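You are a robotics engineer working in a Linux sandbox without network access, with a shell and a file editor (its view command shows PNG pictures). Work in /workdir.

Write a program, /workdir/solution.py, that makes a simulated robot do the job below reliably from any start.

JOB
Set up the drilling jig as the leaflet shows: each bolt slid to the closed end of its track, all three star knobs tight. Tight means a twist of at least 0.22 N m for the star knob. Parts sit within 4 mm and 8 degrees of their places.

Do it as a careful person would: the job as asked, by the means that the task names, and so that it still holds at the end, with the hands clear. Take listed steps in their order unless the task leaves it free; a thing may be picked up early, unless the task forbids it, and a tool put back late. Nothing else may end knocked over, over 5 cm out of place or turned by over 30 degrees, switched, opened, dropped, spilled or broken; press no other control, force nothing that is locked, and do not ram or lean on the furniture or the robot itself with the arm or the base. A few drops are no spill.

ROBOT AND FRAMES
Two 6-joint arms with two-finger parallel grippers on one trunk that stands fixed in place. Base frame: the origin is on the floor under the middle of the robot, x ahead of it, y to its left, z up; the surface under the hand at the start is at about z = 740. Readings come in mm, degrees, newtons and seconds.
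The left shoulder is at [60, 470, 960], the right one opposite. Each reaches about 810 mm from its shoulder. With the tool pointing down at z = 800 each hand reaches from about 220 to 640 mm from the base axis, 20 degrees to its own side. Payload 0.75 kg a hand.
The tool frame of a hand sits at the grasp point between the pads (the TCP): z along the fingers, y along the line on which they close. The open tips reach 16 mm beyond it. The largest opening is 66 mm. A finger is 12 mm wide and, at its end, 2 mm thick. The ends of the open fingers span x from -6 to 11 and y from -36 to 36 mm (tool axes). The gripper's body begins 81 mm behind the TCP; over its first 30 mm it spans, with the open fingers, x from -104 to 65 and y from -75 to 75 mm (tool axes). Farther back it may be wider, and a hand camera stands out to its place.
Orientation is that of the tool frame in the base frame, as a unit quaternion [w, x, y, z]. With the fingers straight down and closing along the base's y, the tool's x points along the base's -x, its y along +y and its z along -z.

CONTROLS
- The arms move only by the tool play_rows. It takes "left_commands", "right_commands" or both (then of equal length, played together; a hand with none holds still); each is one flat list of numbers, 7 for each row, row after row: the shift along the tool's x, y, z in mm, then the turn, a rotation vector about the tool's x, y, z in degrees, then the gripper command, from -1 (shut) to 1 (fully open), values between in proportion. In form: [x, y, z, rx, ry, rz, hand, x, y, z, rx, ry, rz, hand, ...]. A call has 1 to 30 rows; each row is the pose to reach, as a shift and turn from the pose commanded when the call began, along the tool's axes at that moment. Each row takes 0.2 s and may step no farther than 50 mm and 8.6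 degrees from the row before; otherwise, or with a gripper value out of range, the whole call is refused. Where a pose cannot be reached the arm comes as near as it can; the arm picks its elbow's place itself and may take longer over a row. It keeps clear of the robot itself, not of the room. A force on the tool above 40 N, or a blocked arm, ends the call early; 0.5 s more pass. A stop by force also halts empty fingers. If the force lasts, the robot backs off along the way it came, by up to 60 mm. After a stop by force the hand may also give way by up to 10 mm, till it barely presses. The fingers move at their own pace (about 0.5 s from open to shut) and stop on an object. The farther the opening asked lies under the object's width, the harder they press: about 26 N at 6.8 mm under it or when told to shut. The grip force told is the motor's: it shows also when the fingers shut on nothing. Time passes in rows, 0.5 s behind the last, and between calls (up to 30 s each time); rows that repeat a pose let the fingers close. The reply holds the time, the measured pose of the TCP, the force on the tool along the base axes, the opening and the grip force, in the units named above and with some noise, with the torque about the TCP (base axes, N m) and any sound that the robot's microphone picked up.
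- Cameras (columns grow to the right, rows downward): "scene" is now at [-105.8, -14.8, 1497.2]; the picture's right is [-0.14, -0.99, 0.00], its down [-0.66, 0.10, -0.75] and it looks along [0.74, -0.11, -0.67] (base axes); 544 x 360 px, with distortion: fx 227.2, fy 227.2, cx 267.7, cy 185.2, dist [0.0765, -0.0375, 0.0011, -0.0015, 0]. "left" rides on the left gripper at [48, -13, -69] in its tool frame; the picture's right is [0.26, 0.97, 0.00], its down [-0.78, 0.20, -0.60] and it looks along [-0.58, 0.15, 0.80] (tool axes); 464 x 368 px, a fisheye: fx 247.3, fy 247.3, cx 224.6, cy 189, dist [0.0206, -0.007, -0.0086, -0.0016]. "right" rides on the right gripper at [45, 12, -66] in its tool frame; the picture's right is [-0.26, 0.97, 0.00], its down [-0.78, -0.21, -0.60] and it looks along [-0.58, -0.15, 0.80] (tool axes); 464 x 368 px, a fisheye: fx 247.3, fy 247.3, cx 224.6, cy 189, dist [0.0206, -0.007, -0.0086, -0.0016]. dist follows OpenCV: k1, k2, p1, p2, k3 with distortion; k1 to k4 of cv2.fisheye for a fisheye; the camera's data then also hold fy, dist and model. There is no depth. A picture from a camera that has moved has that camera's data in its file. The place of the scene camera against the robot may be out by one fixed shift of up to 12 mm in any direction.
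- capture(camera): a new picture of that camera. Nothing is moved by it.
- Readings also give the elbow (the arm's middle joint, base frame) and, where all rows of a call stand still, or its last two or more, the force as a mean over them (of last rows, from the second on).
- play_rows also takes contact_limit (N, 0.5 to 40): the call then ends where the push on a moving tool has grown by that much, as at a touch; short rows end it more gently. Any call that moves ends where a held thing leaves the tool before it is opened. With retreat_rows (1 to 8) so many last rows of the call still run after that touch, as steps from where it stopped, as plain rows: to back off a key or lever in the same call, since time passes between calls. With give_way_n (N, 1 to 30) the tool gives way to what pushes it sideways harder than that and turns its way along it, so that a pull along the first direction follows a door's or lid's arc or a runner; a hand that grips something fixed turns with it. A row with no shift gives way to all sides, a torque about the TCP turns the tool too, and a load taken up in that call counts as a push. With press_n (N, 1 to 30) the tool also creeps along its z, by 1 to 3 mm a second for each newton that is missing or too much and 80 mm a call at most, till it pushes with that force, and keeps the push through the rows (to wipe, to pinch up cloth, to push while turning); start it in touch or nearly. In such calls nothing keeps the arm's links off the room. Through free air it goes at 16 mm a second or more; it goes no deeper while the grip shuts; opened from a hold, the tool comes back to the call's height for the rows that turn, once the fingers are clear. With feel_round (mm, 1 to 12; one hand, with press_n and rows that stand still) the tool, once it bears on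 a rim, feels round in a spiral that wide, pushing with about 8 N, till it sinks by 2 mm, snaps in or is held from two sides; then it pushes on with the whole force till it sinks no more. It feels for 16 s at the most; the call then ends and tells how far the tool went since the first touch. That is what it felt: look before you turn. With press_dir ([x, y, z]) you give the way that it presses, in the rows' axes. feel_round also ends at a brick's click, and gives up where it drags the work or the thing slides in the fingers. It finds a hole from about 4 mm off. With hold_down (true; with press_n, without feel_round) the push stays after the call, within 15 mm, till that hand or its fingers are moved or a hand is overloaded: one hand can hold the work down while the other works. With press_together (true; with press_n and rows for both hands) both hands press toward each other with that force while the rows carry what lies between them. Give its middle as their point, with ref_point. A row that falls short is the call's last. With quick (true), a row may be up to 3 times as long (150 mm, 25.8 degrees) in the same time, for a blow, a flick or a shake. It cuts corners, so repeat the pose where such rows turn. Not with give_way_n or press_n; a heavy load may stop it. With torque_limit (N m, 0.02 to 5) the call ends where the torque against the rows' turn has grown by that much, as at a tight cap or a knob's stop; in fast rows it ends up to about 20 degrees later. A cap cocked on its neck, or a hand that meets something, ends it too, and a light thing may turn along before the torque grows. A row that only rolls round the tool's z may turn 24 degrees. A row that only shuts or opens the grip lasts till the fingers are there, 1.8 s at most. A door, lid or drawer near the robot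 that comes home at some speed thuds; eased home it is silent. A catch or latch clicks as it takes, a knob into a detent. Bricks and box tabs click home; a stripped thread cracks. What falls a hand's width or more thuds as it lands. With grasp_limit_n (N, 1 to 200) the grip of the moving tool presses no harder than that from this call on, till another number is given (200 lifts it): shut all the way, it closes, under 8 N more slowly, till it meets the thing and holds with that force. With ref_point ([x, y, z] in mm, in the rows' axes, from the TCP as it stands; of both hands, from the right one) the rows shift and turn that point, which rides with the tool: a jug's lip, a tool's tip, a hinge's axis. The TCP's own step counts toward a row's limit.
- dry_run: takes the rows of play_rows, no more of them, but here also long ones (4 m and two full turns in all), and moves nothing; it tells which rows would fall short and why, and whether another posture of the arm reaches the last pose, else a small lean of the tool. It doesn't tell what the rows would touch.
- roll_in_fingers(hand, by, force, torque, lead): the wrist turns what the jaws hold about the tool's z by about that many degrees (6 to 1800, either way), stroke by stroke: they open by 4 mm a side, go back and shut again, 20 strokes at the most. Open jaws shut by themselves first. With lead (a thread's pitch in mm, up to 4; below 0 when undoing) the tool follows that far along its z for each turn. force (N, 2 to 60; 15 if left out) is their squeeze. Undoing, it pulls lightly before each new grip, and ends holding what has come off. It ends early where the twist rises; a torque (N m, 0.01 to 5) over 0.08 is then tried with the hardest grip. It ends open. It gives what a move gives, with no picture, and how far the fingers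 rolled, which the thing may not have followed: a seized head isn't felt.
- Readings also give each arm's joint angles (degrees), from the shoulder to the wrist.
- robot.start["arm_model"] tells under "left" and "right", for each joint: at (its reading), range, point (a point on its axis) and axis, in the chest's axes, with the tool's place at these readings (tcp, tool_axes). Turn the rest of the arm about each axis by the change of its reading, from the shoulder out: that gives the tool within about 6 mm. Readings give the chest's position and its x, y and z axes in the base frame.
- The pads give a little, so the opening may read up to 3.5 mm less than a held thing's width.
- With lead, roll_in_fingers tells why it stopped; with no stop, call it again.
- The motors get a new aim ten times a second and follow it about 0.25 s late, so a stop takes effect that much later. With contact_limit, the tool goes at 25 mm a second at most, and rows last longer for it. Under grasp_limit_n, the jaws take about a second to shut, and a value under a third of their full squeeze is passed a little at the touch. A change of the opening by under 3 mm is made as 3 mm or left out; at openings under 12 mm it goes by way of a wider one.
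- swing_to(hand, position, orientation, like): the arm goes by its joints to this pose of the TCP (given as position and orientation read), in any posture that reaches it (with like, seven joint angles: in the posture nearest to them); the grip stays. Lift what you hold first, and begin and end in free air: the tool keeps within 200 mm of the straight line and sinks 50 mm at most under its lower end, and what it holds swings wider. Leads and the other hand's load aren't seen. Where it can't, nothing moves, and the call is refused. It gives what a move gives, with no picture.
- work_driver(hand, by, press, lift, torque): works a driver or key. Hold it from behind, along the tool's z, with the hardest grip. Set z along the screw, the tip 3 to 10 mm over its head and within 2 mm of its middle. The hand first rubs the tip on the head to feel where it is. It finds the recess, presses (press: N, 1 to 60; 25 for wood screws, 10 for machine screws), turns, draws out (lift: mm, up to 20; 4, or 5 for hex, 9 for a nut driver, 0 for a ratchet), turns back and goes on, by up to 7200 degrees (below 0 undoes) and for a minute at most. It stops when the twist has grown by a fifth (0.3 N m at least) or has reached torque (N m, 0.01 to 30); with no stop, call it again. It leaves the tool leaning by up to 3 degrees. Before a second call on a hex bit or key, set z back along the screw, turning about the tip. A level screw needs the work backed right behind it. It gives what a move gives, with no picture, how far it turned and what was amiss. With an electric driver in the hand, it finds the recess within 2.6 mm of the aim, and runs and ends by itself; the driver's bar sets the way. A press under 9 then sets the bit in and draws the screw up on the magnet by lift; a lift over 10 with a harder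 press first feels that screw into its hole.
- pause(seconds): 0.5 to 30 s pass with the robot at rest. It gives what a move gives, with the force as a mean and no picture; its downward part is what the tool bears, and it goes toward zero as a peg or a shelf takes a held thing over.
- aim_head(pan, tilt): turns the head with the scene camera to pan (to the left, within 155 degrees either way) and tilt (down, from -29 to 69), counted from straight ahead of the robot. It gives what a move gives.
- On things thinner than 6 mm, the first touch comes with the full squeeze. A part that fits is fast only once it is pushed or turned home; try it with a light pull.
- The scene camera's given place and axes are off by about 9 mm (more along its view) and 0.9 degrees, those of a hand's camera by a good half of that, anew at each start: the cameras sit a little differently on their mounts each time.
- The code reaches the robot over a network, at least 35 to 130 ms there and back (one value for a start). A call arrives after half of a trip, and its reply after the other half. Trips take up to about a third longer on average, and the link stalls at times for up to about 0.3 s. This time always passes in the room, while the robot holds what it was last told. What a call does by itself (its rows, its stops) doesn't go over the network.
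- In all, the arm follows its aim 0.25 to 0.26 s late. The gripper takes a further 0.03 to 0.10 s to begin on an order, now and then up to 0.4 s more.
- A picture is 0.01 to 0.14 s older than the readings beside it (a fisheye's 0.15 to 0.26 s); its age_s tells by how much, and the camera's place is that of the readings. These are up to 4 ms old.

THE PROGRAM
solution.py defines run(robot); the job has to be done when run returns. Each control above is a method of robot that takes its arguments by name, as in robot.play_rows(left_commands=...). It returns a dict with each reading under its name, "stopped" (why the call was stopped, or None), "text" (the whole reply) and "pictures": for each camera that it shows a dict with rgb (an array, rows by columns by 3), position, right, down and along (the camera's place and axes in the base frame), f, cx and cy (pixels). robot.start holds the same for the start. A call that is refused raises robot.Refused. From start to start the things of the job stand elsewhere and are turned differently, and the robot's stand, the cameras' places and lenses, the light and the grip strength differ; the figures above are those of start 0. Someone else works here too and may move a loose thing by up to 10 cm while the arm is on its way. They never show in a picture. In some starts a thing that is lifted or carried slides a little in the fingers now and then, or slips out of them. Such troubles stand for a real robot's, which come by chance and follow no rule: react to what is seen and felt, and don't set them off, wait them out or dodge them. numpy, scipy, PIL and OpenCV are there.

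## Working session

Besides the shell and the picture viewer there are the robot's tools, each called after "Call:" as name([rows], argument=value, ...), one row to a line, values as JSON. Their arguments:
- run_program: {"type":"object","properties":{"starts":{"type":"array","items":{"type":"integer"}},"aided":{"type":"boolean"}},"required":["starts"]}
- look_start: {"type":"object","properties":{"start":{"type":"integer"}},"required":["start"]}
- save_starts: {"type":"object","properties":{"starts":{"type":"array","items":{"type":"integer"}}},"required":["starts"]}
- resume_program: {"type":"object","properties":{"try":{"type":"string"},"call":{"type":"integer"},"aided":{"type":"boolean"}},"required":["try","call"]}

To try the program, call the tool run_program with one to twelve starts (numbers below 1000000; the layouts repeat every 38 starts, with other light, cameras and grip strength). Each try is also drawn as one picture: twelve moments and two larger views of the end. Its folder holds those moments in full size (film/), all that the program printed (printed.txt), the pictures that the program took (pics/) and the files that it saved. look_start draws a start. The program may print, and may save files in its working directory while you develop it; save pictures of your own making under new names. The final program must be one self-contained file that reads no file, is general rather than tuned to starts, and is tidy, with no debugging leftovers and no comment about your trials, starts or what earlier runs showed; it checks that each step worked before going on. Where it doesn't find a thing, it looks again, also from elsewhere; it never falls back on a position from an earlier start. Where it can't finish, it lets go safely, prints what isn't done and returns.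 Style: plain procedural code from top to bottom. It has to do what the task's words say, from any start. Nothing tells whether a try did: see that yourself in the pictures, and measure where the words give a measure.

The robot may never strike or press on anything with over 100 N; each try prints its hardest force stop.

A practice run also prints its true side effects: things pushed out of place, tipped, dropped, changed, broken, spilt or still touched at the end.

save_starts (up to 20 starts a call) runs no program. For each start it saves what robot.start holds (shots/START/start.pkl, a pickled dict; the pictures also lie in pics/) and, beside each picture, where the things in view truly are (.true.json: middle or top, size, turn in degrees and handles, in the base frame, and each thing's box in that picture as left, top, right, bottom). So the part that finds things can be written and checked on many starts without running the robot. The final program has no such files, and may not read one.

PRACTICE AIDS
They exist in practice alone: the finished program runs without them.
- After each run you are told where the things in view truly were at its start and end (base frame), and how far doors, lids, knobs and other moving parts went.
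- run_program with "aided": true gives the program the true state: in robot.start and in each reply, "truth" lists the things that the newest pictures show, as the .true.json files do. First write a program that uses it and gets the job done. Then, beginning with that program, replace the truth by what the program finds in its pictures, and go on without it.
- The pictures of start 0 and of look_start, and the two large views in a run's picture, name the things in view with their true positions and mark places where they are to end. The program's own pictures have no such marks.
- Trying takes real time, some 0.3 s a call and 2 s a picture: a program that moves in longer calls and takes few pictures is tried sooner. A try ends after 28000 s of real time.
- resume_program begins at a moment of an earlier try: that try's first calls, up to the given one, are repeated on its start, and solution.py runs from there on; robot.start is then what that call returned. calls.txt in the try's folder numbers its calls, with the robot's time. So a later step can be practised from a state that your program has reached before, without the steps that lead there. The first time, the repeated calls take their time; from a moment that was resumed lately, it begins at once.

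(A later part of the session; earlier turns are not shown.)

```bash
cd /workdir && cat src/j_fitting.py
```

```text
# ---------------------------------------------------------------- fitting the parts

PECKS = [(0, 0, 0), (0, 0, 0), (0, -1.4, 0), (-1.4, 0, 0), (0, 1.4, 0), (1.4, 0, 0), (0, 0, 0.6), (0, 0, -0.6),
         (0, 0, 0), (-1.5, -1.5, 0), (1.5, -1.5, 0), (-1.5, 1.5, 0), (1.5, 1.5, 0)]
WIGGLE = np.r_[np.c_[circle(3, 8), np.tile([1, 1, -1, -1], 2)], np.zeros((1, 3))]


def see_jig(cell, view):
    """The pose of the base as one close view has it, and as the fence and the stop imply it once they are on."""
    jig = dict.fromkeys(('base', 'fence', 'stop'), see_base(cell, view))
    fence, stop = fitted(cell, 'fence'), fitted(cell, 'stop')
    if fence:
        spread, reaches = [1.2, 1.5, 0.4, 0.2, 0.2, 0.7], (5, 3, 2, 2)
        jig['base'] = refine([view], BASE, jig['base'], spread, reaches, screens=screens_of(cell))['pose']
        expected = jig['fence'] @ inv(cell['base']) @ fence['pose']
        fit = refine([view], KINDS['fence'], expected, spread, reaches, screens=screens_of(cell, fence))
        jig['fence'] = jig['stop'] = fit['pose'] @ inv(SEATS['fence'])
        say('   fence', gap(jig['base'] @ SEATS['fence'], fit['pose']), fit['match']); overlay(view, 'fence', fit['pose'])
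    if stop:
        fit = refine([view], KINDS['stop'], jig['fence'] @ SEATS['stop'], [3, 1, 0.8, 0.5, 0.5, 2], (10, 7, 5, 3, 2, 2),
                     screens=screens_of(cell, stop))
        if fit['match'] > 0.3:
            jig['stop'] = fit['pose'] @ inv(SEATS['stop'])
        say('   stop', gap(jig['fence'] @ SEATS['stop'], fit['pose']), fit['match']); overlay(view, 'stop', fit['pose'])
    return jig


def best_way(cell, arm, step):
    """The way of a step, with the held part turned to the twin that suits the arm and its camera best."""
    ways = step['way'] @ KINDS[step['kind']]['twins'][:, None]
    tools = cell['base'] @ ways @ arm['grip']
    cost = tool_costs(arm, tools, arm['span'] + 8, terrain(height_map(cell, others(cell)))).max(1)
    if not np.isfinite(cost.min()):
        raise Trouble(f"{step['name']} cannot be fitted as it is held")
    return ways[(cost + 2 * poor_view(ways[:, 0] @ arm['grip'], step['camera'])).argmin()]


def sight(cell, arm, step):
    """Look at the held part and the jig together; return the jig's pose as what bears the part implies it."""
    view = snap(arm)
    see_load(arm, view)
    slid = offset(arm['grip'], arm['hold'], (PAD_X, 0, 10))
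    if norm(slid[:3]) > 12 or norm(slid[3:]) > 14:
        raise Trouble(f"{step['name']} has slid in the fingers")
    jig = see_jig(cell, view)
    if step['on'] == 'stop' and jig['stop'] is jig['fence']:
        raise Trouble('the stop is not where it was')
    return jig[step['on']]


def sink(arm, goal, point, height, stride=2.5):
    """Lower the held part to a height over the goal, with a wiggle where it is held up; tell whether it got there."""
    wiggles = 0
    for _ in range(16):
        off = offset(tool(arm), goal, point)
        say('  sink', off, pressing(arm, point))
        if off[2] < height:
            return True
        if pressing(arm, point) < 1 + stride:
            trim(arm, goal, point, 2 * (height < 0 < off[2]) + (off[2] > 12))
            ease(arm, -min(stride, off[2] - height + 2) * UP)
        elif wiggles < 2:
            swivel(arm, point, WIGGLE)
            wiggles += 1
        else:
            break
    return False


def thread_on(cell, arm, step):
    """Lower the held part until it has passed the rim of its pocket or the tips of its bolts.

    Return the tool's pose at the seat, and the point of the tool that has to be lined up with it.
    """
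    seat = best_way(cell, arm, step)[-1]
    go(cell, arm, cell['base'] @ shift(z=step['rim'] + 22) @ seat @ arm['grip'], rest=2)
    jig, middle = sight(cell, arm, step), step['leads'].mean(0)
    for x, y, yaw in PECKS:
        rim = shift(*spot(seat, *middle) + 0.7 * step['lean']) @ flat(x, y, yaw, step['rim']) @ shift(*-spot(seat, *middle)) @ seat
        poise(arm, jig @ shift(z=5.5) @ rim @ arm['grip'], spot(inv(arm['grip']), *middle))
        jig = sight(cell, arm, step)
        goal, point = jig @ rim @ arm['grip'], spot(inv(arm['grip']), *middle)
        say(' hover', x, y, yaw, offset(tool(arm), goal, point))
        if norm(offset(tool(arm), goal, point)[:2]) < 3.5 and sink(arm, goal, point, -4.5):
            jig = sight(cell, arm, step)
            heights = apply(inv(jig @ rim) @ arm['load']['pose'], step['leads'])[:, 2]
            say(' leads', heights, gap(jig @ seat, arm['load']['pose']))
            if heights.max() < -1.8:
                return jig @ shift(*1.5 * step['lean']) @ seat @ arm['grip'], spot(inv(arm['grip']), *middle)
        ease(arm, (10 + pressing(arm, point)) * UP)
    raise Trouble(f"{step['name']} does not go on")


def lay_in(cell, arm, step):
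    """Lower the insert into its pocket, or the fence or the stop over the bolts."""
    for _ in range(3):
        goal, point = thread_on(cell, arm, step)
        sink(arm, goal, point, 2.2, 5)
        if offset(tool(arm), goal, point)[2] < 4.5:
            step['part'] = arm['load']
            let_go(arm, arm['span'] + 10, 'fitted')
            step['part']['pose'] = nearest_twin(step['kind'], cell['base'] @ step['seat'], step['part']['pose'])
            return
    raise Trouble(f"{step['name']} does not go down to its seat")


def see_fitted(cell, view, part, guesses, shifts, spread):
    """Find a fitted part among some guessed poses and shifts."""
    return search([view], KINDS[part['kind']], guesses, shifts, 1.2, spread, 4, (8, 6, 4, 3, 2, 2), screens_of(cell, part))


def give_up_on(cell, step, fit, reason):
    """Take a part that is not in its place for a loose or a lost one, so that the step is begun anew."""
    if fit['match'] > 0.5:
        step['part'].update(pose=fit['pose'], state='loose')
    else:
        lose(cell, step['part'])
    step['part'] = None
    raise Trouble(f"{step['name']} {reason}")


def base_under_fence(cell, view):
    """The pose of the base from its own edges alone."""
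    guess, shifts = see_base(cell, view), lattice(span(9, 1.5), span(9, 1.5), [0])
    poses = [guess @ turn('z', yaw) for yaw in span(4, 0.8)]
    return search([view], BASE, poses, shifts, 1.2, [4, 4, 0.8, 0.3, 0.3, 2], 4, (6, 4, 3, 2, 2), screens_of(cell))['pose']


def see_laid(cell, view, step):
    """Find the insert, the fence or the stop, wherever along the tracks it lies; return the fit and its pose on the seat."""
    part = step['part']
    for reach in (step['play'], 3)[:1 + (step['kind'] == 'fence')]:
        seat = (base_under_fence(cell, view) if step['kind'] == 'fence' else see_jig(cell, view)[step['on']]) @ step['seat']
        guess = seat if reach == step['play'] else seat @ inv(cell['base'] @ step['seat']) @ part['pose']
        poses = [guess @ turn('z', yaw) for yaw in span(min(reach / 4, 6), 0.75)]
        shifts = np.outer(np.arange(1.5, -reach, -1.5), seat[:3, :3] @ step['toward'])
        fit = see_fitted(cell, view, part, poses, shifts, step['spread'])
        lying = inv(seat) @ fit['pose']
        say(' laid', gap(np.eye(4), lying), fit['match'], shortfall(step, lying))
        beside = lying[:3, 3] - (lying[:3, 3] @ step['toward']) * step['toward']
        fit['seated'] = fit['match'] > 0.3 and abs(beside[2]) < 3.5 and norm(beside[:2]) < 6 and tilt(lying) < 5
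        if fit['seated']:
            part['pose'] = cell['base'] @ step['seat'] @ flat(*lying[:2, 3], heading(lying), 0)
    return fit, lying


def shortfall(step, lying):
    """How far a laid part keeps a bolt from the closed end of its track."""
    return ((step['leads'] - apply(lying, step['leads'])) @ step['toward']).max()


def inspect(cell, step):
    """See that a part lies flat on its seat, from several places if need be; return its shortfall."""
    eye, fits = None, []
    for _ in range(3):
        view = look_at(cell, centre(step['part']), 190, None, eye)[1]
        (fit, lying), eye = see_laid(cell, view, step), spot(view['eye'])
        if fit['seated']:
            return shortfall(step, lying)
        fits.append(fit)
    step['done'] = False
    give_up_on(cell, step, max(fits, key=merit), 'does not lie on its seat')


def draw_home(cell, step):
    """Take the weight of the fence or the stop, and carry it along with its bolts to the closed end."""
    part, model, arms = step['part'], KINDS[step['kind']], [cell[side] for side in SIDES]
    land = terrain(height_map(cell, others(cell, part)))
    costs = np.array([grip_costs(arm, step['kind'], part['pose'], land) + fitting_costs(arm, step, cell['base'], land) for arm in arms])
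    a, _, k = np.unravel_index(costs.argmin(), costs.shape)
    if not np.isfinite(costs.min()):
        raise Trouble(f"{step['name']} cannot be reached")
    arm, grip, width = arms[a], model['grips'][k], model['widths'][k]
    arm['opening'] = spread_for(width)
    go(cell, arm, reachable(arm, part['pose'] @ grip @ shift(z=-48)), rest=2)
    fit, lying = see_laid(cell, snap(arm), step)
    if fit['seated'] and close_on(arm, fit['pose'] @ grip, width):
        point, start = spot(inv(grip), *step['leads'].mean(0)), tool(arm)
        for _ in range(8):
            if offset(tool(arm), start, point)[2] < 1:
                ease(arm, 1.3 * UP)
        goal = fit['pose'] @ inv(lying) @ shift(*2.5 * step['toward']) @ inv(fit['pose']) @ start
        say(' draw', offset(tool(arm), goal, point), pressing(arm, point))
        glide(arm, goal @ inv(start) @ aimed(arm), step=2, rest=1, free=False)
        trim(arm, goal, point, 2)
        say(' drawn', offset(tool(arm), goal, point), pressing(arm, point))
        lower(arm, goal, point, 0.3)
        part['pose'] = cell['base'] @ step['seat']
    let_go(arm, spread_for(width))


def check_seat(cell, step):
    """Make sure that a laid part is on its seat, with its bolts at the closed ends."""
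    for attempt in range(5):
        if inspect(cell, step) < 1.8 + 0.3 * attempt:
            return
        draw_home(cell, step)
    raise Trouble(f"{step['name']} does not reach the closed end")


# ---------------------------------------------------------------- the bolts

NOSE, LIGHT_GRIP, TIPPED = shift(y=11), 2.5, 8.5
SHAKE = np.array([[1 / 3, 0.8, 2], [2 / 3, 0, -2], [1, -0.8, 2], [1, 0, -2], [1, 0, 0]])


def see_standing(cell, arm, guess, reach, angle):
    """Find a bolt that stands on the base, within some reach and angle of a guess."""
    view = snap(arm)
    base = see_base(cell, view)
    pose = base @ flat(*spot(inv(base) @ guess, z=20)[:2], heading(inv(base) @ guess), BASE_TOP)
    poses = [pose @ turn('z', yaw) for yaw in span(angle, angle / 5)]
    fit = search([view], KINDS['bolt'], poses, lattice(span(reach, 1), span(reach, 1), [0]), 1.2,
                 [2, 2, 0.1, 1, 0.5, angle / 2], 4, (6, 4, 3, 2, 2))
    say(' stood', gap(pose, fit['pose']), fit['match'], 'w', arm['width']); overlay(view, 'bolt', fit['pose'])
    return fit['pose'] if fit['match'] > 0.25 else pose


def stand_up(cell, arm, step):
    """Stand the held bolt on the base and grip it anew: it is then upright, its head has been seen, and the base tells its height."""
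    stand, bolt = step['way'][0], arm['load']
    go(cell, arm, shift(z=18) @ cell['base'] @ stand @ arm['grip'], rest=2)
    view = snap(arm)
    see_load(arm, view)
    goal = see_base(cell, view) @ stand @ arm['grip']
    glide(arm, shift(z=4) @ goal, step=6, rest=1)
    lower(arm, goal, spot(inv(arm['grip'])), -7)
    relieve(arm)
    bolt.update(pose=tool(arm) @ inv(arm['grip']), state='loose')
    arm['load'] = None
    set_fingers(arm, 44)
    bolt['pose'] = see_standing(cell, arm, bolt['pose'], 4, 25)
    glide(arm, bolt['pose'] @ arm['hold'], step=4, rest=1)
    trim(arm, bolt['pose'] @ arm['hold'], (PAD_X, 0, 10), 2)
    set_fingers(arm, 0)
    if not holding(arm):
        raise Trouble('the bolt has fallen over')
    arm['load'], bolt['state'] = bolt, 'held'
    bolt['pose'] = see_standing(cell, arm, bolt['pose'], 2, 1)
    arm['grip'] = inv(bolt['pose']) @ tool(arm)


def nose_at(gate, pose, arm):
    """How far the front of the held bolt's head is beside, inside and above a track's mouth, and how it is turned."""
    return gap(gate, pose @ inv(arm['grip']) @ NOSE)[[0, 1, 2, 5]]


def jog(arm, gate, way, side, ahead, yaw):
    """Move the lightly held bolt a little along the mouth's axes, by the arm and by the wrist, and shake it."""
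    moves = SHAKE[:, :1] * [side, ahead, yaw] + np.insert(SHAKE[:, 1:], 1, 0, 1)
    feed(arm, spot(inv(arm['grip']) @ NOSE), gate[:3, :3] @ way, moves @ turn('z', heading(gate))[:3, :3].T, grasp_limit_n=LIGHT_GRIP)


def feed_in(arm, gate, until, level):
    """Lean the head on the end of its track, let it down until it slips in, and follow it with the wrist.

    The base may slide rather than hold the head up, so above a level the head is let down in any case.
    """
    depth, halts = -99, 0
    log = []
    for _ in range(24):
        before = depth
        _, depth, height, _ = nose_at(gate, tool(arm), arm)
        side, aim, _, yaw = nose_at(gate, slack(arm), arm)
        log.append('%.1f/%.1f(%.1f,%.1f)' % (depth, height, aim - depth, arm['width']))
        descend = height > level or (2 < before and depth < min(before + 0.6, 5) and height > -2)
        halts = halts + 1 if depth < before + 0.3 and not descend else 0
        if depth > until or halts > 3 or arm['width'] > TIPPED:
            break
        ahead = min(depth + 2.6, 6 if height > level + 0.7 else 99) - aim
        jog(arm, gate, -UP * descend * np.clip(0.5 + (height - level) / 5, 0.5, 1.2), -0.7 * side, ahead, -yaw)
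    say(' FEED', *log)


def follow_on(arm, gate):
    """Carry the bolt some way along its track once the head is in."""
    log = []
    for _ in range(8):
        _, depth, height, _ = nose_at(gate, tool(arm), arm)
        side, aim, _, yaw = nose_at(gate, slack(arm), arm)
        log.append('%.1f/%.1f(%.1f,%.1f)' % (depth, height, aim - depth, arm['width']))
        if depth > 25 or arm['width'] > TIPPED:
            break
        jog(arm, gate, [0, np.clip(5 + depth - aim, 0, 5), -np.clip(height, -1, 1) / 2], -0.7 * side, 0, -yaw)
    say(' FOLLOW', *log)


def see_mouth(cell, arm, step):
    return see_jig(cell, snap(arm))[step['on']] @ step['way'][-1] @ NOSE


def work_in(cell, arm, step, gate, level):
    """Feed the bolt in, with a look now and then at how far it has really got; tell whether it is in."""
    depth = 0
    for _ in range(6):
        if depth < 9.5:
            feed_in(arm, gate, 11.5 + depth / 6, level)
        else:
            follow_on(arm, gate)
        gate = see_mouth(cell, arm, step)
        _, depth, height, _ = nose_at(gate, tool(arm), arm)
        say(' NOSE', nose_at(gate, tool(arm), arm))
        depth, level = depth - 1.3 * max(arm['width'] - 7.2, 0), min(height - 0.7, level)
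        if depth > 19 or arm['width'] > TIPPED or (depth < 9.5 and height < -1.7):
            break
    return depth > 14 and abs(height) < 5.5


def back_out(cell, arm, step):
    """Draw the bolt out of the mouth again; tell whether it came free."""
    gate = cell['base'] @ step['way'][-1] @ NOSE
    for _ in range(3):
        for _ in range(8):
            depth = nose_at(gate, tool(arm), arm)[1]
            side, aim, _, yaw = nose_at(gate, slack(arm), arm)
            if depth < -4:
                break
            jog(arm, gate, [0, -np.clip(6 + aim - depth, 0, 6), 0], -0.7 * side, 0, -yaw)
        gate = see_mouth(cell, arm, step)
        say(' BACK', nose_at(gate, tool(arm), arm))
        if nose_at(gate, tool(arm), arm)[1] < -1:
            set_fingers(arm, 0)
            return holding(arm)
    return False


def enter_track(cell, arm, step):
    """Slip a bolt's head into the open end of its track."""
    twin = inv(step['way'][0]) @ best_way(cell, arm, step)[0]
    arm.update(grip=twin @ arm['grip'], hold=twin @ arm['hold'])
    for level in (0.3, -0.3, 0.8, 0, -0.6, 0.5):
        stand_up(cell, arm, step)
        gate, carry = cell['base'] @ step['way'][-1] @ NOSE, turn('x', -1.5) @ inv(NOSE) @ arm['grip']
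        point = spot(inv(carry))
        go(cell, arm, gate @ shift(0, -4, 19) @ carry)
        poise(arm, gate @ shift(0, -4, 8) @ carry, point)
        gate = see_mouth(cell, arm, step)
        for back in (2.5, 6):
            trim(arm, gate @ shift(y=-back) @ carry, point)
            lower(arm, gate @ carry, point, level + 3)
            if nose_at(gate, tool(arm), arm)[2] < level + 4.5:
                break
            say(' HELD UP', nose_at(gate, tool(arm), arm))
            ease(arm, pressing(arm, point) * UP)
        trim(arm, gate @ shift(y=0.5) @ carry, point, 1)
        try:
            inside = work_in(cell, arm, step, gate, level)
        except Trouble:
            inside = False
        if inside or not back_out(cell, arm, step):
            step['part'] = arm['load']
            let_go(arm, 24, 'fitted')
            return
    raise Trouble(f"{step['name']} does not enter its track")


def find_in_track(cell, arm, step):
    """See how far a bolt in its track is from the closed end, looking from elsewhere too if it does not show at once."""
    seat, bolt, view = step['seat'], step['part'], snap(arm)
    guess, track = spot(inv(cell['base'] @ seat) @ bolt['pose'])[1], np.arange(2, 8 - step['length'], -3)
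    for next_look, least in ((guess, 0.22), (track[-1], 0.28), (track.mean(), 0.28), (None, 0.25)):
        jig = see_jig(cell, view)[step['on']]
        screens = screens_of(cell, bolt) + [planes @ inv(cell['base']) for planes in BASE['solids']]
        for places, needed in ((track[np.abs(track - guess) < 10], least), (track, 0.38)):
            fit = max((refine([view], KINDS['bolt'], jig @ seat @ shift(y=y), [0.7, 2, 0.7, 2.5, 1, 1], (5, 3, 2, 2), screens=screens)
                       for y in places), key=lambda fit: fit['across'][1])
            say(' in track', gap(jig @ seat, fit['pose']), fit['across'][1]); overlay(view, 'bolt', fit['pose'])
            if fit['across'][1] > needed:
                y = spot(inv(jig @ seat) @ fit['pose'])[1]
                bolt['pose'] = cell['base'] @ seat @ shift(y=y)
                return -y
        if next_look is not None:
            view = look_at(cell, spot(cell['base'] @ seat, 0, next_look, 20), 170, arm, spot(view['eye']))[1]
    give_up_on(cell, step, {'match': 0}, 'is not in its track')


def push_home(cell, step):
    """Push a bolt along its track, low on its shank and with the inside of one finger, so that it cannot bind."""
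    seat, bolt = step['seat'], step['part']
    left = norm(spot(bolt['pose']) - spot(cell['base'] @ seat))
    land = terrain(height_map(cell, others(cell, bolt)))
    costs = np.array([pushing_costs(cell[side], step, cell['base'], left + 8, land) for side in SIDES])
    costs += [[0.5 * (norm(spot(tool(cell[side])) - spot(bolt['pose'])) > 150)] for side in SIDES]
    a, k = np.unravel_index(costs.argmin(), costs.shape)
    say('push', a, costs.min(), 180 - tilt(PUSHES[k]))
    if not np.isfinite(costs[a, k]):
        raise Trouble(f"{step['name']} cannot be reached")
    arm = cell[list(SIDES)[a]]

    def at(to_go, height=0):
        return jig @ seat @ shift(0, -to_go, height) @ PUSHES[k]

    for attempt in range(5):
        jig, arm['opening'] = cell['base'], PUSH_OPENING
        go(cell, arm, at(left + 10, 38), rest=2)
        left = find_in_track(cell, arm, step)
        if left < 1.2 + 0.35 * attempt:
            return
        jig, arm['opening'] = cell['base'], PUSH_OPENING
        if norm(spot(tool(arm)) - spot(at(left + 10, 38))) > 15:
            go(cell, arm, at(left + 10, 38), rest=2)
            jig = see_jig(cell, snap(arm))[step['on']]
        poise(arm, at(left + 9, 0.5), (0, 0, 16))
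        for to_go in np.linspace(left, 4, 2 + int(left / 45)):
            glide(arm, at(to_go), step=7, rest=1)
        jig = see_jig(cell, snap(arm))[step['on']]
        for to_go in (0, -2, -3):
            trim(arm, at(to_go), (0, 0, 16), 1)
        glide(arm, at(8, 2), step=8)
        bolt['pose'], left = cell['base'] @ seat, 0
    raise Trouble(f"{step['name']} does not reach the end of its track")


# ---------------------------------------------------------------- the knobs

ROLL_LIMIT, TWIST, KNOB_OPENING = 166.0, 0.33, 56.0
KNOB_HOLD = shift(z=KNOB_HEIGHT + 1) @ DOWN


def start_knob(cell, arm, step):
    """Set a knob on its bolt and, pressing lightly, turn it as far as the wrist goes, so that the thread takes."""
    goal, point = thread_on(cell, arm, step)
    ease(arm, -np.clip(offset(aimed(arm), goal, point)[2] - 4.5, 0, 4) * UP)
    say(' pressing', offset(tool(arm), goal, point), pressing(arm, point), arm['q'][5])
    roll(arm, ROLL_LIMIT)
    step['part'] = arm['load']
    step['part'].update(pose=tool(arm) @ inv(arm['grip']), state='fitted')
    arm['load'] = None
    set_fingers(arm, KNOB_OPENING)
    face_jig(cell, arm)
    fit, _, height = see_knob(cell, snap(arm), step, 10)
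    if fit['on bolt'] and height < 2:
        give_up_on(cell, step, fit, 'has missed its bolt')


def see_knob(cell, view, step, reach):
    """Look for a knob on its bolt, within some reach of the track's end; return the fit, the seat and the height over it."""
    jig = see_jig(cell, view)
    seat = jig[step['on']] @ step['seat']
    guesses = [seat @ shift(z=z) @ turn('z', yaw) for z in (0, 3.5, 7) for yaw in range(0, 60, 6)]
    shifts = np.outer(np.arange(0, -reach, -2), seat[:3, :3] @ step['toward'])
    fit = see_fitted(cell, view, step['part'], guesses, shifts, belief(seat, (0, 0, 30), [2, 2, 3, 1.5, 1.5, 8]))
    off = gap(seat, fit['pose'])
    say(' knob', off, fit['match'], gap(jig[step['track']] @ step['seat'], fit['pose'])[:2])
    fit['on bolt'] = fit['match'] > 0.3 and abs(np.cross(off[:3], step['toward'])[2]) < 6 and off[2] < 11
    if fit['on bolt']:
        step['part']['pose'] = fit['pose']
    return fit, jig[step['track']] @ step['seat'], off[2]


def face_jig(cell, arm):
    """Turn the hand so that its camera looks toward the middle of the jig."""
    turns = np.arange(-ROLL_LIMIT, ROLL_LIMIT, 10)
    tools = inv(cell['base']) @ tool(arm) @ np.array([turn('z', angle - arm['q'][5]) for angle in turns])
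    roll(arm, turns[(turns / 1000 - tools[:, :2, 0] @ unit(tools[0, :2, 3])).argmin()])


def return_to_knob(cell, step):
    """See whether a knob sits on its bolt, and bring an open hand over it."""
    eye = None
    for second_look in (False, True):
        view = look_at(cell, spot(cell['base'] @ step['seat'], z=25), 170, None, eye)[1]
        fit, eye = see_knob(cell, view, step, 40)[0], spot(view['eye'])
        if fit['on bolt']:
            break
        if second_look:
            give_up_on(cell, step, fit, 'is not on its bolt')
    holds = flat(*spot(fit['pose'])[:2], 0, spot(step['seat'])[2] + TABLE) @ KINDS['knob']['twins'] @ KNOB_HOLD
    arm = min((cell[side] for side in SIDES), key=lambda arm: strain(arm, holds).min())
    if not np.isfinite(strain(arm, holds).min()):
        raise Trouble(f"{step['name']} cannot be reached")
    arm['opening'] = KNOB_OPENING
    go(cell, arm, shift(z=25) @ holds[strain(arm, holds).argmin()], rest=2)
    return arm


def grip_knob(cell, arm, step, seat, pull, way):
    """Wind the wrist back against a way of turning and grip the knob, drawing it some way toward the closed end.

    Return the twist that the wrist shows when it turns freely.
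    """
    pose = step['part']['pose']
    axis = spot(pose, z=30) + pull * cell['base'][:3, :3] @ step['toward']
    holds = flat(*axis[:2], heading(pose), seat[2, 3] + 1) @ KINDS['knob']['twins'] @ KNOB_HOLD
    angles = joints_for(arm, holds)[:, 5]
    first = np.where(np.abs(angles) < ROLL_LIMIT, -way * angles, -999).argmax()
    idle = abs(roll(arm, angles[first]))
    for limit in (4, 7, 8):
        if norm(offset(tool(arm), holds[first], (0, 0, 8)) * [1, 1, 1, 2, 2, 0]) > limit:
            glide(arm, holds[first], step=6, rest=1)
    trim(arm, holds[first], (0, 0, 8), 2)
    say('  hold', offset(tool(arm), holds[first], (0, 0, 8)), 'pull', pull, 'idle', idle)
    set_fingers(arm, 0)
    if arm['width'] < 30:
        raise Trouble(f"{step['name']} is not between the fingers")
    return idle


def hand_over_knob(cell, step):
    """The open hand that stands over a knob; one is brought there if need be."""
    hold = spot(step['part']['pose'] @ KNOB_HOLD)
    near = [cell[side] for side in SIDES if norm(spot(tool(cell[side])) - hold) < 15]
    return near[0] if near else return_to_knob(cell, step)


def watch_knob(cell, arm, step):
    """Look at the knob under the hand; return its seat, its height over that, and its distance from the closed end."""
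    knob = step['part']
    face_jig(cell, arm)
    fit, seat, height = see_knob(cell, snap(arm), step, 7 + norm((spot(knob['pose']) - spot(cell['base'] @ step['seat']))[:2]))
    if not fit['on bolt']:
        raise Trouble(f"{step['name']} is not seen under the hand")
    return seat, height, (spot(seat) - spot(knob['pose'])) @ cell['base'][:3, :3] @ step['toward']


def undo(cell, step, strokes, angle):
    """Turn a knob back by some strokes."""
    arm = hand_over_knob(cell, step)
    for _ in range(strokes):
        grip_knob(cell, arm, step, watch_knob(cell, arm, step)[0], 0, -1)
        roll(arm, max(arm['q'][5] - angle, -ROLL_LIMIT))
        set_fingers(arm, KNOB_OPENING)
    return arm


def screw_down(cell, step):
    """Turn a knob stroke by stroke until it is tight, drawing its bolt toward the closed end all the while.

    Return the hand, and how far the knob is from that end.
    """
    arm, tight, idle = hand_over_knob(cell, step), False, []
    for _ in range(14):
        seat, height, to_go = watch_knob(cell, arm, step)
        if tight and height < 3:
            return arm, to_go
        if cell['base'][0, 3] < cell['edge'] + 45:
            raise Trouble('the base has come too near the edge')
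        idle.append(grip_knob(cell, arm, step, seat, np.clip(to_go + 0.7, 0.7, 3.5 if step['on'] == 'stop' else 1.5), 1))
        twist = roll(arm, ROLL_LIMIT - 25, 21 if height > 2 else 13, torque_limit=0.18) - np.median(idle)
        say('  stroke', arm['q'][5], twist, arm['width'], 'to go', to_go)
        for k in range(9 * bool(arm['reply']['stopped'])):
            twist = roll(arm, min(arm['aim'][5] + 4, ROLL_LIMIT + 4), rest=2) - np.median(idle)
            say('  twist', arm['q'][5], twist, arm['width'])
            if twist > TWIST + 0.05 or (k > 2 and twist < 0.1):
                break
        tight = twist > TWIST
        set_fingers(arm, KNOB_OPENING)
    raise Trouble(f"{step['name']} does not get tight")


def tighten(cell, step):
    """Get a knob tight. Where it has clamped its part short of the closed end, undo it and put that right."""
    for attempt in range(4):
        arm, to_go = screw_down(cell, step)
        say(' tight', to_go)
        if step['on'] == 'stop' and to_go > 2.2 + 0.8 * attempt:
            undo(cell, step, 1, 150)
            continue
        let_go(arm, KNOB_OPENING)
        if step['on'] == 'stop' or step['clamps'] is None or inspect(cell, step['clamps']) < 2.4 + 0.6 * attempt:
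            return
        let_go(undo(cell, step, 4, 270), KNOB_OPENING)
        check_seat(cell, step['clamps'])
    raise Trouble(f"{step['name']} does not hold at the closed end")
```

```bash
cd /workdir && cat src/i_base.py src/h_handling.py
```

```text
# ---------------------------------------------------------------- drawing the base within reach

def handles(cell):
    """Where the base can be pinched: beside a track with a finger in its slot, or in front of the empty pocket."""
    found = [grip for s in (-1, 1) for y in span(60, 20) - 15
             for grip in pinches((s * 129, y, BASE_TOP - 4), (90, 270), span(40, 10), 13, 55.5, 0.6)]
    if not any(part['state'] == 'fitted' for part in cell['parts']):
        found += pinches((POCKET[0], -84, BASE_TOP - 4), (0, 180), span(30, 10), 12, 52)
    return tuple(map(np.array, zip(*found)))


def drag_base(cell, target):
    """Slide the base toward a pose, by the handle at which it has least tendency to swing.

    A side that hangs over the table's edge catches on it, so that side is raised to go back.
    """
    grips, openings, extra = handles(cell)
    way = np.array([cell['base']] + between(cell['base'], target, 2))
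    x, y, *_, spin = gap(cell['base'], target)
    levers, gyration = spot(grips)[:, :2], 95.0
    swing = gyration ** 2 * np.radians(spin) - (levers[:, 0] * y - levers[:, 1] * x)
    tools, land = way[:, None] @ grips, terrain(height_map(cell, others(cell), False))
    extra = extra + (swing / 5000) ** 2 + ((180 - tilt(tools[0])) / 35) ** 2
    extra += np.maximum(4 - clearance(land, tools, gripper_points(openings), GRIPPER[:, 4]).min(0), 0)
    overhang = cell['edge'] - apply(way[::len(way) - 1], BASE['bodies'][0])[..., 0].min(1)
    raised = overhang[0] > max(overhang[1] + 3, 10)
    extra += raised * (tools[0, :, 0, 3] - tools[0, :, 0, 3].min()) / 25
    costs = np.array([strain(cell[side], tools).max(0) + extra for side in SIDES])
    a, k = np.unravel_index(costs.argmin(), costs.shape)
    if costs[a, k] > HOPELESS:
        if np.hypot(x, y) + abs(spin) < 20:
            raise Trouble('the base cannot be drawn nearer')
        return drag_base(cell, way[1])
    arm = cell[list(SIDES)[a]]
    arm['opening'] = openings[k]
    go(cell, arm, reachable(arm, tools[0, k] @ shift(z=-45)), rest=2)
    base = see_base(cell, snap(arm))
    if norm(gap(way[0], base)) > 15:
        return
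    goal = base @ grips[k]
    poise(arm, shift(z=9) @ goal, (0, 0, 14))
    trim(arm, goal, (0, 0, 14), 1)
    ease(arm, -(offset(tool(arm), goal, (0, 0, 14))[2] + 2) * UP, rest=2)
    set_fingers(arm, 0)
    if arm['width'] > openings[k] - 25:
        count = 2 + int((np.hypot(x, y) + 3 * abs(spin)) / 7)
        path = [shift(z=11 if raised else -2) @ pose for pose in [base] * 4 + between(base, target, count)]
        drive(arm, joints_for(arm, np.array(path) @ grips[k]), False, rest=2)
        lag = offset(tool(arm), path[-1] @ grips[k], (0, 0, 14))
        say(' lag', lag)
        ease(arm, np.r_[np.clip(-lag[:2], -20, 20), -13 * raised], 7, rest=2)
        move_base(cell, tool(arm) @ inv(grips[k]))
    let_go(arm, openings[k])
    see_base(cell, look_at(cell, spot(cell['base'], z=BASE_TOP), 200, arm)[1])
    swept = np.array(between(base, cell['base'], 6))
    for part in others(cell):
        if part['state'] == 'loose' and not on_base(cell, part) and gap_to_base(swept, part).min() < -3:
            lose(cell, part)
    take_stock(cell)


def arrange_base(cell, steps):
    """Slide the base until the steps that remain, and above all the next one, are comfortably within reach."""
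    loose_part_on = bool(steps[0].get('clamps')) and steps[0]['part'] is None
    for attempt in range(6):
        if steps[0]['kind'] != 'insert' and work_cost(cell, at_one_go(steps), cell['base']) < 1.5 + 1.5 * len(at_one_go(steps)):
            break
        target, moving, staying = better_place(cell, steps)
        if staying < moving + 1 + attempt + 1.5 * cell['vain drags'] + 5 * loose_part_on:
            break
        try:
            drag_base(cell, target)
        except Trouble:
            cell['vain drags'] += 1
            raise


# ---------------------------------------------------------------- going, looking, taking and setting down

def make_room(cell, arm):
    for side in SIDES:
        if cell[side] is not arm:
            park(cell[side])


def go(cell, arm, goal, **options):
    """Travel to a pose, high enough for the gripper and its load to clear everything on the way."""
    make_room(cell, arm)
    points = gripper_points(max(arm['width'], arm['opening']))
    if arm['load']:
        points = np.r_[points, apply(inv(arm['grip']), KINDS[arm['load']['kind']]['at'][::4])]
    land = widen(height_map(cell, others(cell)), 24)[None]
    way = sweep_of(arm, tool(arm), goal)
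    needed = way[:, 2, 3] - clearance(land, way, points, np.zeros(len(points)))
    travel(arm, goal, min(needed.max() + 18, TABLE + 230), **options)


def look_at(cell, point, distance, arm=None, unlike=None):
    """Take a view of a point with a free hand, from a direction unlike a given one; return the arm and the view."""
    land, choices = terrain(height_map(cell, others(cell))), []
    for arm in [arm] if arm else [cell[side] for side in SIDES]:
        poses, cost = viewpoints(arm, point, distance, TABLE + 40)
        q, sight = joints_for(arm, poses), unit(spot(poses @ arm['mount']) - point)
        cost += np.abs(q[:, [3, 5]]).sum(1) / 120 + np.abs(q - arm['q']).max(1) / 200 + 3 * np.abs(sight[:, 2] - 0.9)
        cost += np.maximum(25 - clearance(land, poses, gripper_points(FULL_WIDTH), GRIPPER[:, 4]), 0)
        if unlike is not None:
            cost -= 4 * np.minimum(norm(sight - unit(unlike - point), axis=1), 0.6)
        choices += [(cost.min(), arm, poses[cost.argmin()])] if len(poses) else []
    if not choices or min(choice[0] for choice in choices) > 15:
        if distance > 300:
            raise Trouble('a place on the table cannot be looked at')
        return look_at(cell, point, distance + 45, None, unlike)
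    _, arm, pose = min(choices, key=lambda choice: choice[0])
    arm['opening'] = FULL_WIDTH
    go(cell, arm, pose, rest=2)
    return arm, snap(arm)


def take_stock(cell):
    """Look over the table until every part is accounted for, first where one was last seen, and each time from other places."""
    zones = [lattice([380, 500, 620], [240 * s, 410 * s], [TABLE + 10])[[0, 2, 4, 5, 3, 1]] for s in (1, -1)]
    zones += [lattice([350, 470, 590], [-80, 80], [TABLE + 10])[[1, 3, 5, 4, 2, 0]]]
    for near in cell['last seen'][-1:]:
        zones.sort(key=lambda zone: norm(zone.mean(0) - near))
        zones.insert(0, lattice(near[0] + span(50, 100), near[1] + span(50, 100), [TABLE + 10])[[0, 1, 3, 2]])
    aside = np.r_[circle(30, 5)[2 * cell['vain searches'] % 5], 0] * (cell['vain searches'] > 0)
    for zone in zones:
        if any(missing(cell, kind) for kind in COUNTS):
            gather(cell, [look_at(cell, point + aside, 235)[1] for point in zone])
    if any(missing(cell, kind) for kind in COUNTS):
        cell['vain searches'] += 1
        cell['false leads'].clear()
    else:
        cell['vain searches'] = 0


def move_base(cell, pose):
    """Note a new pose of the base, and so of all that is fitted to it or stands on it."""
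    base = flat(*pose[:2, 3], heading(pose))
    for part in others(cell):
        if part['state'] == 'fitted' or on_base(cell, part):
            part['pose'] = base @ inv(cell['base']) @ part['pose']
    cell['base'] = base


def see_base(cell, view):
    """The pose of the base, and of the fence with it once that is on, as one close view has it."""
    fence, spread, reaches = fitted(cell, 'fence'), [6, 6, 2.5, 0.8, 0.8, 3], (16, 12, 8, 5, 3, 2, 2)
    model = joined(BASE, fence_shape(inv(cell['base']) @ fence['pose'])) if fence else BASE
    screens = screens_of(cell, fence)
    fit = refine([view], model, cell['base'], spread, reaches, screens=screens)
    for x, y in ((0, 0), (0, -6), (0, 6), (-6, 0), (6, 0)):
        nearby = refine([view], model, cell['base'] @ shift(x, y), spread, reaches[2:], screens=screens)
        fit = nearby if merit(nearby) > merit(fit) + 0.02 * bool(x or y) else fit
    for reach, step, angle, enough in ((12, 2, 3, 0.62), (48, 4, 24, 0.52), (120, 6, 42, 0.42)):
        if merit(fit) < enough:
            poses = [cell['base'] @ turn('z', yaw) for yaw in span(angle, step / 2)]
            wider = search([view], model, poses, lattice(span(reach, step), span(reach, step), [0]), step, spread, 6, reaches, screens)
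            fit = wider if merit(wider) > max(merit(fit) + 0.04, 0.3) + reach / 1200 else fit
    say(' base', gap(cell['base'], fit['pose']), fit['match'], 10 * fit['across']); overlay(view, 'base', fit['pose'])
    if fit['match'] < 0.32:
        raise Trouble('the base is not where it was')
    move_base(cell, fit['pose'])
    return fit['pose']


def nearest_twin(kind, pose, like):
    twins = pose @ KINDS[kind]['twins']
    return twins[(twins[:, :3, :3] * like[:3, :3]).sum((1, 2)).argmax()]


def see_loose(cell, view, part):
    """Find a loose part again in a close view; where it lies square, hold the fit to that."""
    model = KINDS[part['kind']]
    seen = max((weigh([view], part['kind'], part['pose'], roughness) for roughness in (1.6, 0.5)), key=lambda fit: fit['match'])
    seen['match'] += 0.03
    seen = max(seen, recognise(cell, [view], part['kind'], centre(part), 12, part), key=lambda fit: fit['match'])
    if seen['match'] < CONVINCING[part['kind']]:
        return False
    pose = nearest_twin(part['kind'], seen['pose'], part['pose'])
    ups = np.array([(way @ twin)[2, :3] for way, *_ in model['rests'] for twin in model['twins']]) @ pose[:3, :3].T
    up = ups[ups[:, 2].argmax()]
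    if up[2] > np.cos(np.radians(5)):
        middle = spot(pose, *model['middle'])
        level = shift(*middle) @ nudge([0, 0, 0, *np.degrees(np.cross(up, UP))]) @ shift(*-middle) @ pose
        prior = belief(level, model['middle'], [4, 4, 2, 0.8, 0.8, 8])
        pose = refine([view], model, pose, prior, (4, 3, 2, 2), level)['pose']
    part.update(pose=pose, match=seen['match'])
    return True


def lose(cell, part):
    """Strike a part off the list, so that it is searched for."""
    cell['parts'] = [other for other in cell['parts'] if other is not part]
    cell['last seen'].append(centre(part))


def close_on(arm, goal, width):
    """Go to a pose along the fingers and shut them; tell whether they hold something that wide."""
    glide(arm, goal @ shift(z=-22), rest=1)
    settle(arm, goal @ shift(z=-22), within=(1.5, 4))
    glide(arm, goal, step=6, rest=1, free=False)
    if pressing(arm, (0, 0, 16)) > 3.5:
        relieve(arm)
    set_fingers(arm, 0)
    return width - 6 < arm['width'] < width + 5


def take(cell, move):
    """Look at a part and grip it as planned; False if it lies so differently that the plan is void."""
    arm, part = move['arm'], move['part']
    model = KINDS[part['kind']]
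    grip, width = model['twins'][move['twin']] @ model['grips'][move['grip']], model['widths'][move['grip']]
    planned = part['pose'] @ grip
    part.setdefault('missed', []).append(move['grip'])
    arm['opening'] = spread_for(width)
    go(cell, arm, reachable(arm, planned @ shift(z=-48)), rest=2)
    view = snap(arm)
    if not see_loose(cell, view, part):
        if not see_loose(cell, look_at(cell, centre(part), 190, arm, spot(view['eye']))[1], part):
            lose(cell, part)
            cell['false leads'].append(centre(part))
            raise Trouble(f"the {part['kind']} is not where it was")
        arm['opening'] = spread_for(width)
        go(cell, arm, reachable(arm, planned @ shift(z=-48)), rest=2)
    goal = part['pose'] @ grip
    change = gap(planned, goal)
    if norm(change[:3]) > 15 or norm(change[3:]) > 10:
        part['missed'].pop()
        return False
    if not close_on(arm, reachable(arm, goal), width):
        let_go(arm, spread_for(width))
        return False
    part['missed'].pop()
    x, _, z, _, pitch, _ = gap(part['pose'] @ grip, tool(arm))
    arm.update(load=part, hold=grip, grip=grip @ nudge([x, 0, z, 0, pitch, 0]), span=width)
    if part['kind'] == 'fence':
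        cell.setdefault('home of the fence', part['pose'])
    part.update({'state': 'held', 'hemmed in': False})
    glide(arm, reachable(arm, shift(z=25) @ tool(arm)), step=8, rest=1)
    return True


def holding(arm):
    return abs(arm['width'] - arm['span']) < 6.5


def see_load(arm, view):
    """Check how the held part sits between the fingers."""
    part = arm['load']
    model, pose = KINDS[part['kind']], view['tool'] @ inv(arm['grip'])
    pad = spot(arm['grip'], PAD_X, 0, 10)
    prior = belief(pose, pad, [2, 0.6, 2, 1.2, 3, 5 if part['kind'] in ('bolt', 'knob') else 1.2], view['tool'])
    fit = refine([view], model, pose, prior, (10, 7, 5, 3, 2, 2))
    if fit['match'] < 0.5:
        poses = [view['tool'] @ shift(PAD_X, 0, 10) @ turn('y', angle) @ shift(-PAD_X, 0, -10) @ inv(arm['grip'])
                 for angle in span(0 if part['kind'] == 'bolt' else 24, 4)]
        shifts = lattice(span(9, 1.5), [0], span(9, 1.5)) @ view['tool'][:3, :3].T
        slid = search([view], model, poses, shifts, 1.2, prior, 5, (7, 5, 3, 2, 2))
        if slid['match'] > max(fit['match'] + 0.1, 0.45) and slid['found'] > 1.3 * fit['found']:
            fit = slid
    if not holding(arm):
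        raise Trouble(f"the {part['kind']} has left the fingers")
    part['pose'] = fit['pose'] if fit['match'] > 0.2 else pose
    arm['grip'] = inv(part['pose']) @ view['tool']


def let_go(arm, opening, state='loose'):
    """Open the fingers and draw them straight up."""
    if arm['load']:
        arm['load'].update(pose=tool(arm) @ inv(arm['grip']), state=state)
        arm['load'] = None
    set_fingers(arm, opening)
    glide(arm, reachable(arm, shift(z=40) @ tool(arm)), step=8, rest=1)


def set_down(cell, arm, stage):
    """Lay the held part at a twin of a pose."""
    part = arm['load']
    twins = stage @ KINDS[part['kind']]['twins']
    tools = twins @ arm['grip']
    cramp = tool_costs(arm, tools, spread_for(arm['span']), terrain(height_map(cell, others(cell))))
    stage = twins[(np.minimum(cramp, 60) + np.minimum(strain(arm, tools), 99) + ((180 - tilt(tools)) / 15) ** 2).argmin()]
    go(cell, arm, reachable(arm, shift(z=22) @ stage @ arm['grip']), rest=2)
    see_load(arm, snap(arm))
    try:
        glide(arm, reachable(arm, shift(z=-7) @ stage @ arm['grip']), step=5, rest=2, free=False)
    finally:
        let_go(arm, spread_for(arm['span']))
    part['pose'] = shift(*(centre(part) - spot(stage, *KINDS[part['kind']]['middle']))[:2]) @ stage


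def safe_place(cell, arm):
    """Where the hand can lay a part as it holds it now: in a way of lying if possible, else just as it hangs."""
    part, model = arm['load'], KINDS[arm['load']['kind']]
    if part['kind'] == 'fence':
        stages = np.r_[[cell['home of the fence']], berths(cell, part)]
        extra = norm(spot(stages) - spot(stages[0]), axis=1) / 20
    else:
        ways, extra = resting(part['kind'], 20)
        hanging = [grounded(model['corners'], turn('z', yaw) @ DOWN @ inv(arm['grip'])) for yaw in range(0, 360, 30)]
        stages = np.concatenate([shift(*point) @ np.r_[ways, hanging] for point in staging_spots(cell, part)])
        extra = np.resize(np.r_[extra, np.full(12, 8)], len(stages)) + np.maximum(cell['edge'] + 100 - stages[:, 0, 3], 0) / 30
    tools, land = stages[:, None] @ model['twins'] @ arm['grip'], terrain(height_map(cell, others(cell)))
    return stages[(tool_costs(arm, tools, spread_for(arm['span']), land).min(1) + extra).argmin()]


def fetch(cell, step):
    """Get a part for a step into a hand that can fit it, setting it down and taking it anew as needed.

    One that lies on the base is in the way, and is taken first.
    """
    for _ in range(12):
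        parts = [part for part in cell['parts'] if part['kind'] == step['kind'] and part['state'] == 'loose']
        move = min((plan(cell, step, part) for part in parts), default={'cost': np.inf},
                   key=lambda move: move['cost'] - 20 * on_base(cell, move['part']))
        part = move.get('part')
        if part and move['cost'] > CRAMPED and not (part.get('hemmed in') or on_base(cell, part)) and gap_to_base(cell['base'], part) < 30:
            part['hemmed in'] = True
            raise Trouble(f"the {step['kind']} lies too near the base")
        if not np.isfinite(move['cost']):
            for part in parts:
                lose(cell, part)
            raise Trouble(f"no {step['kind']} can be brought to its place")
        if take(cell, move):
            if move['stage'] is None:
                return move['arm']
            set_down(cell, move['arm'], move['stage'])
        elif len(part['missed']) > 3:
            lose(cell, part)
            cell['false leads'].append(centre(part))
            break
    raise Trouble(f"the {step['kind']} could not be taken")
```

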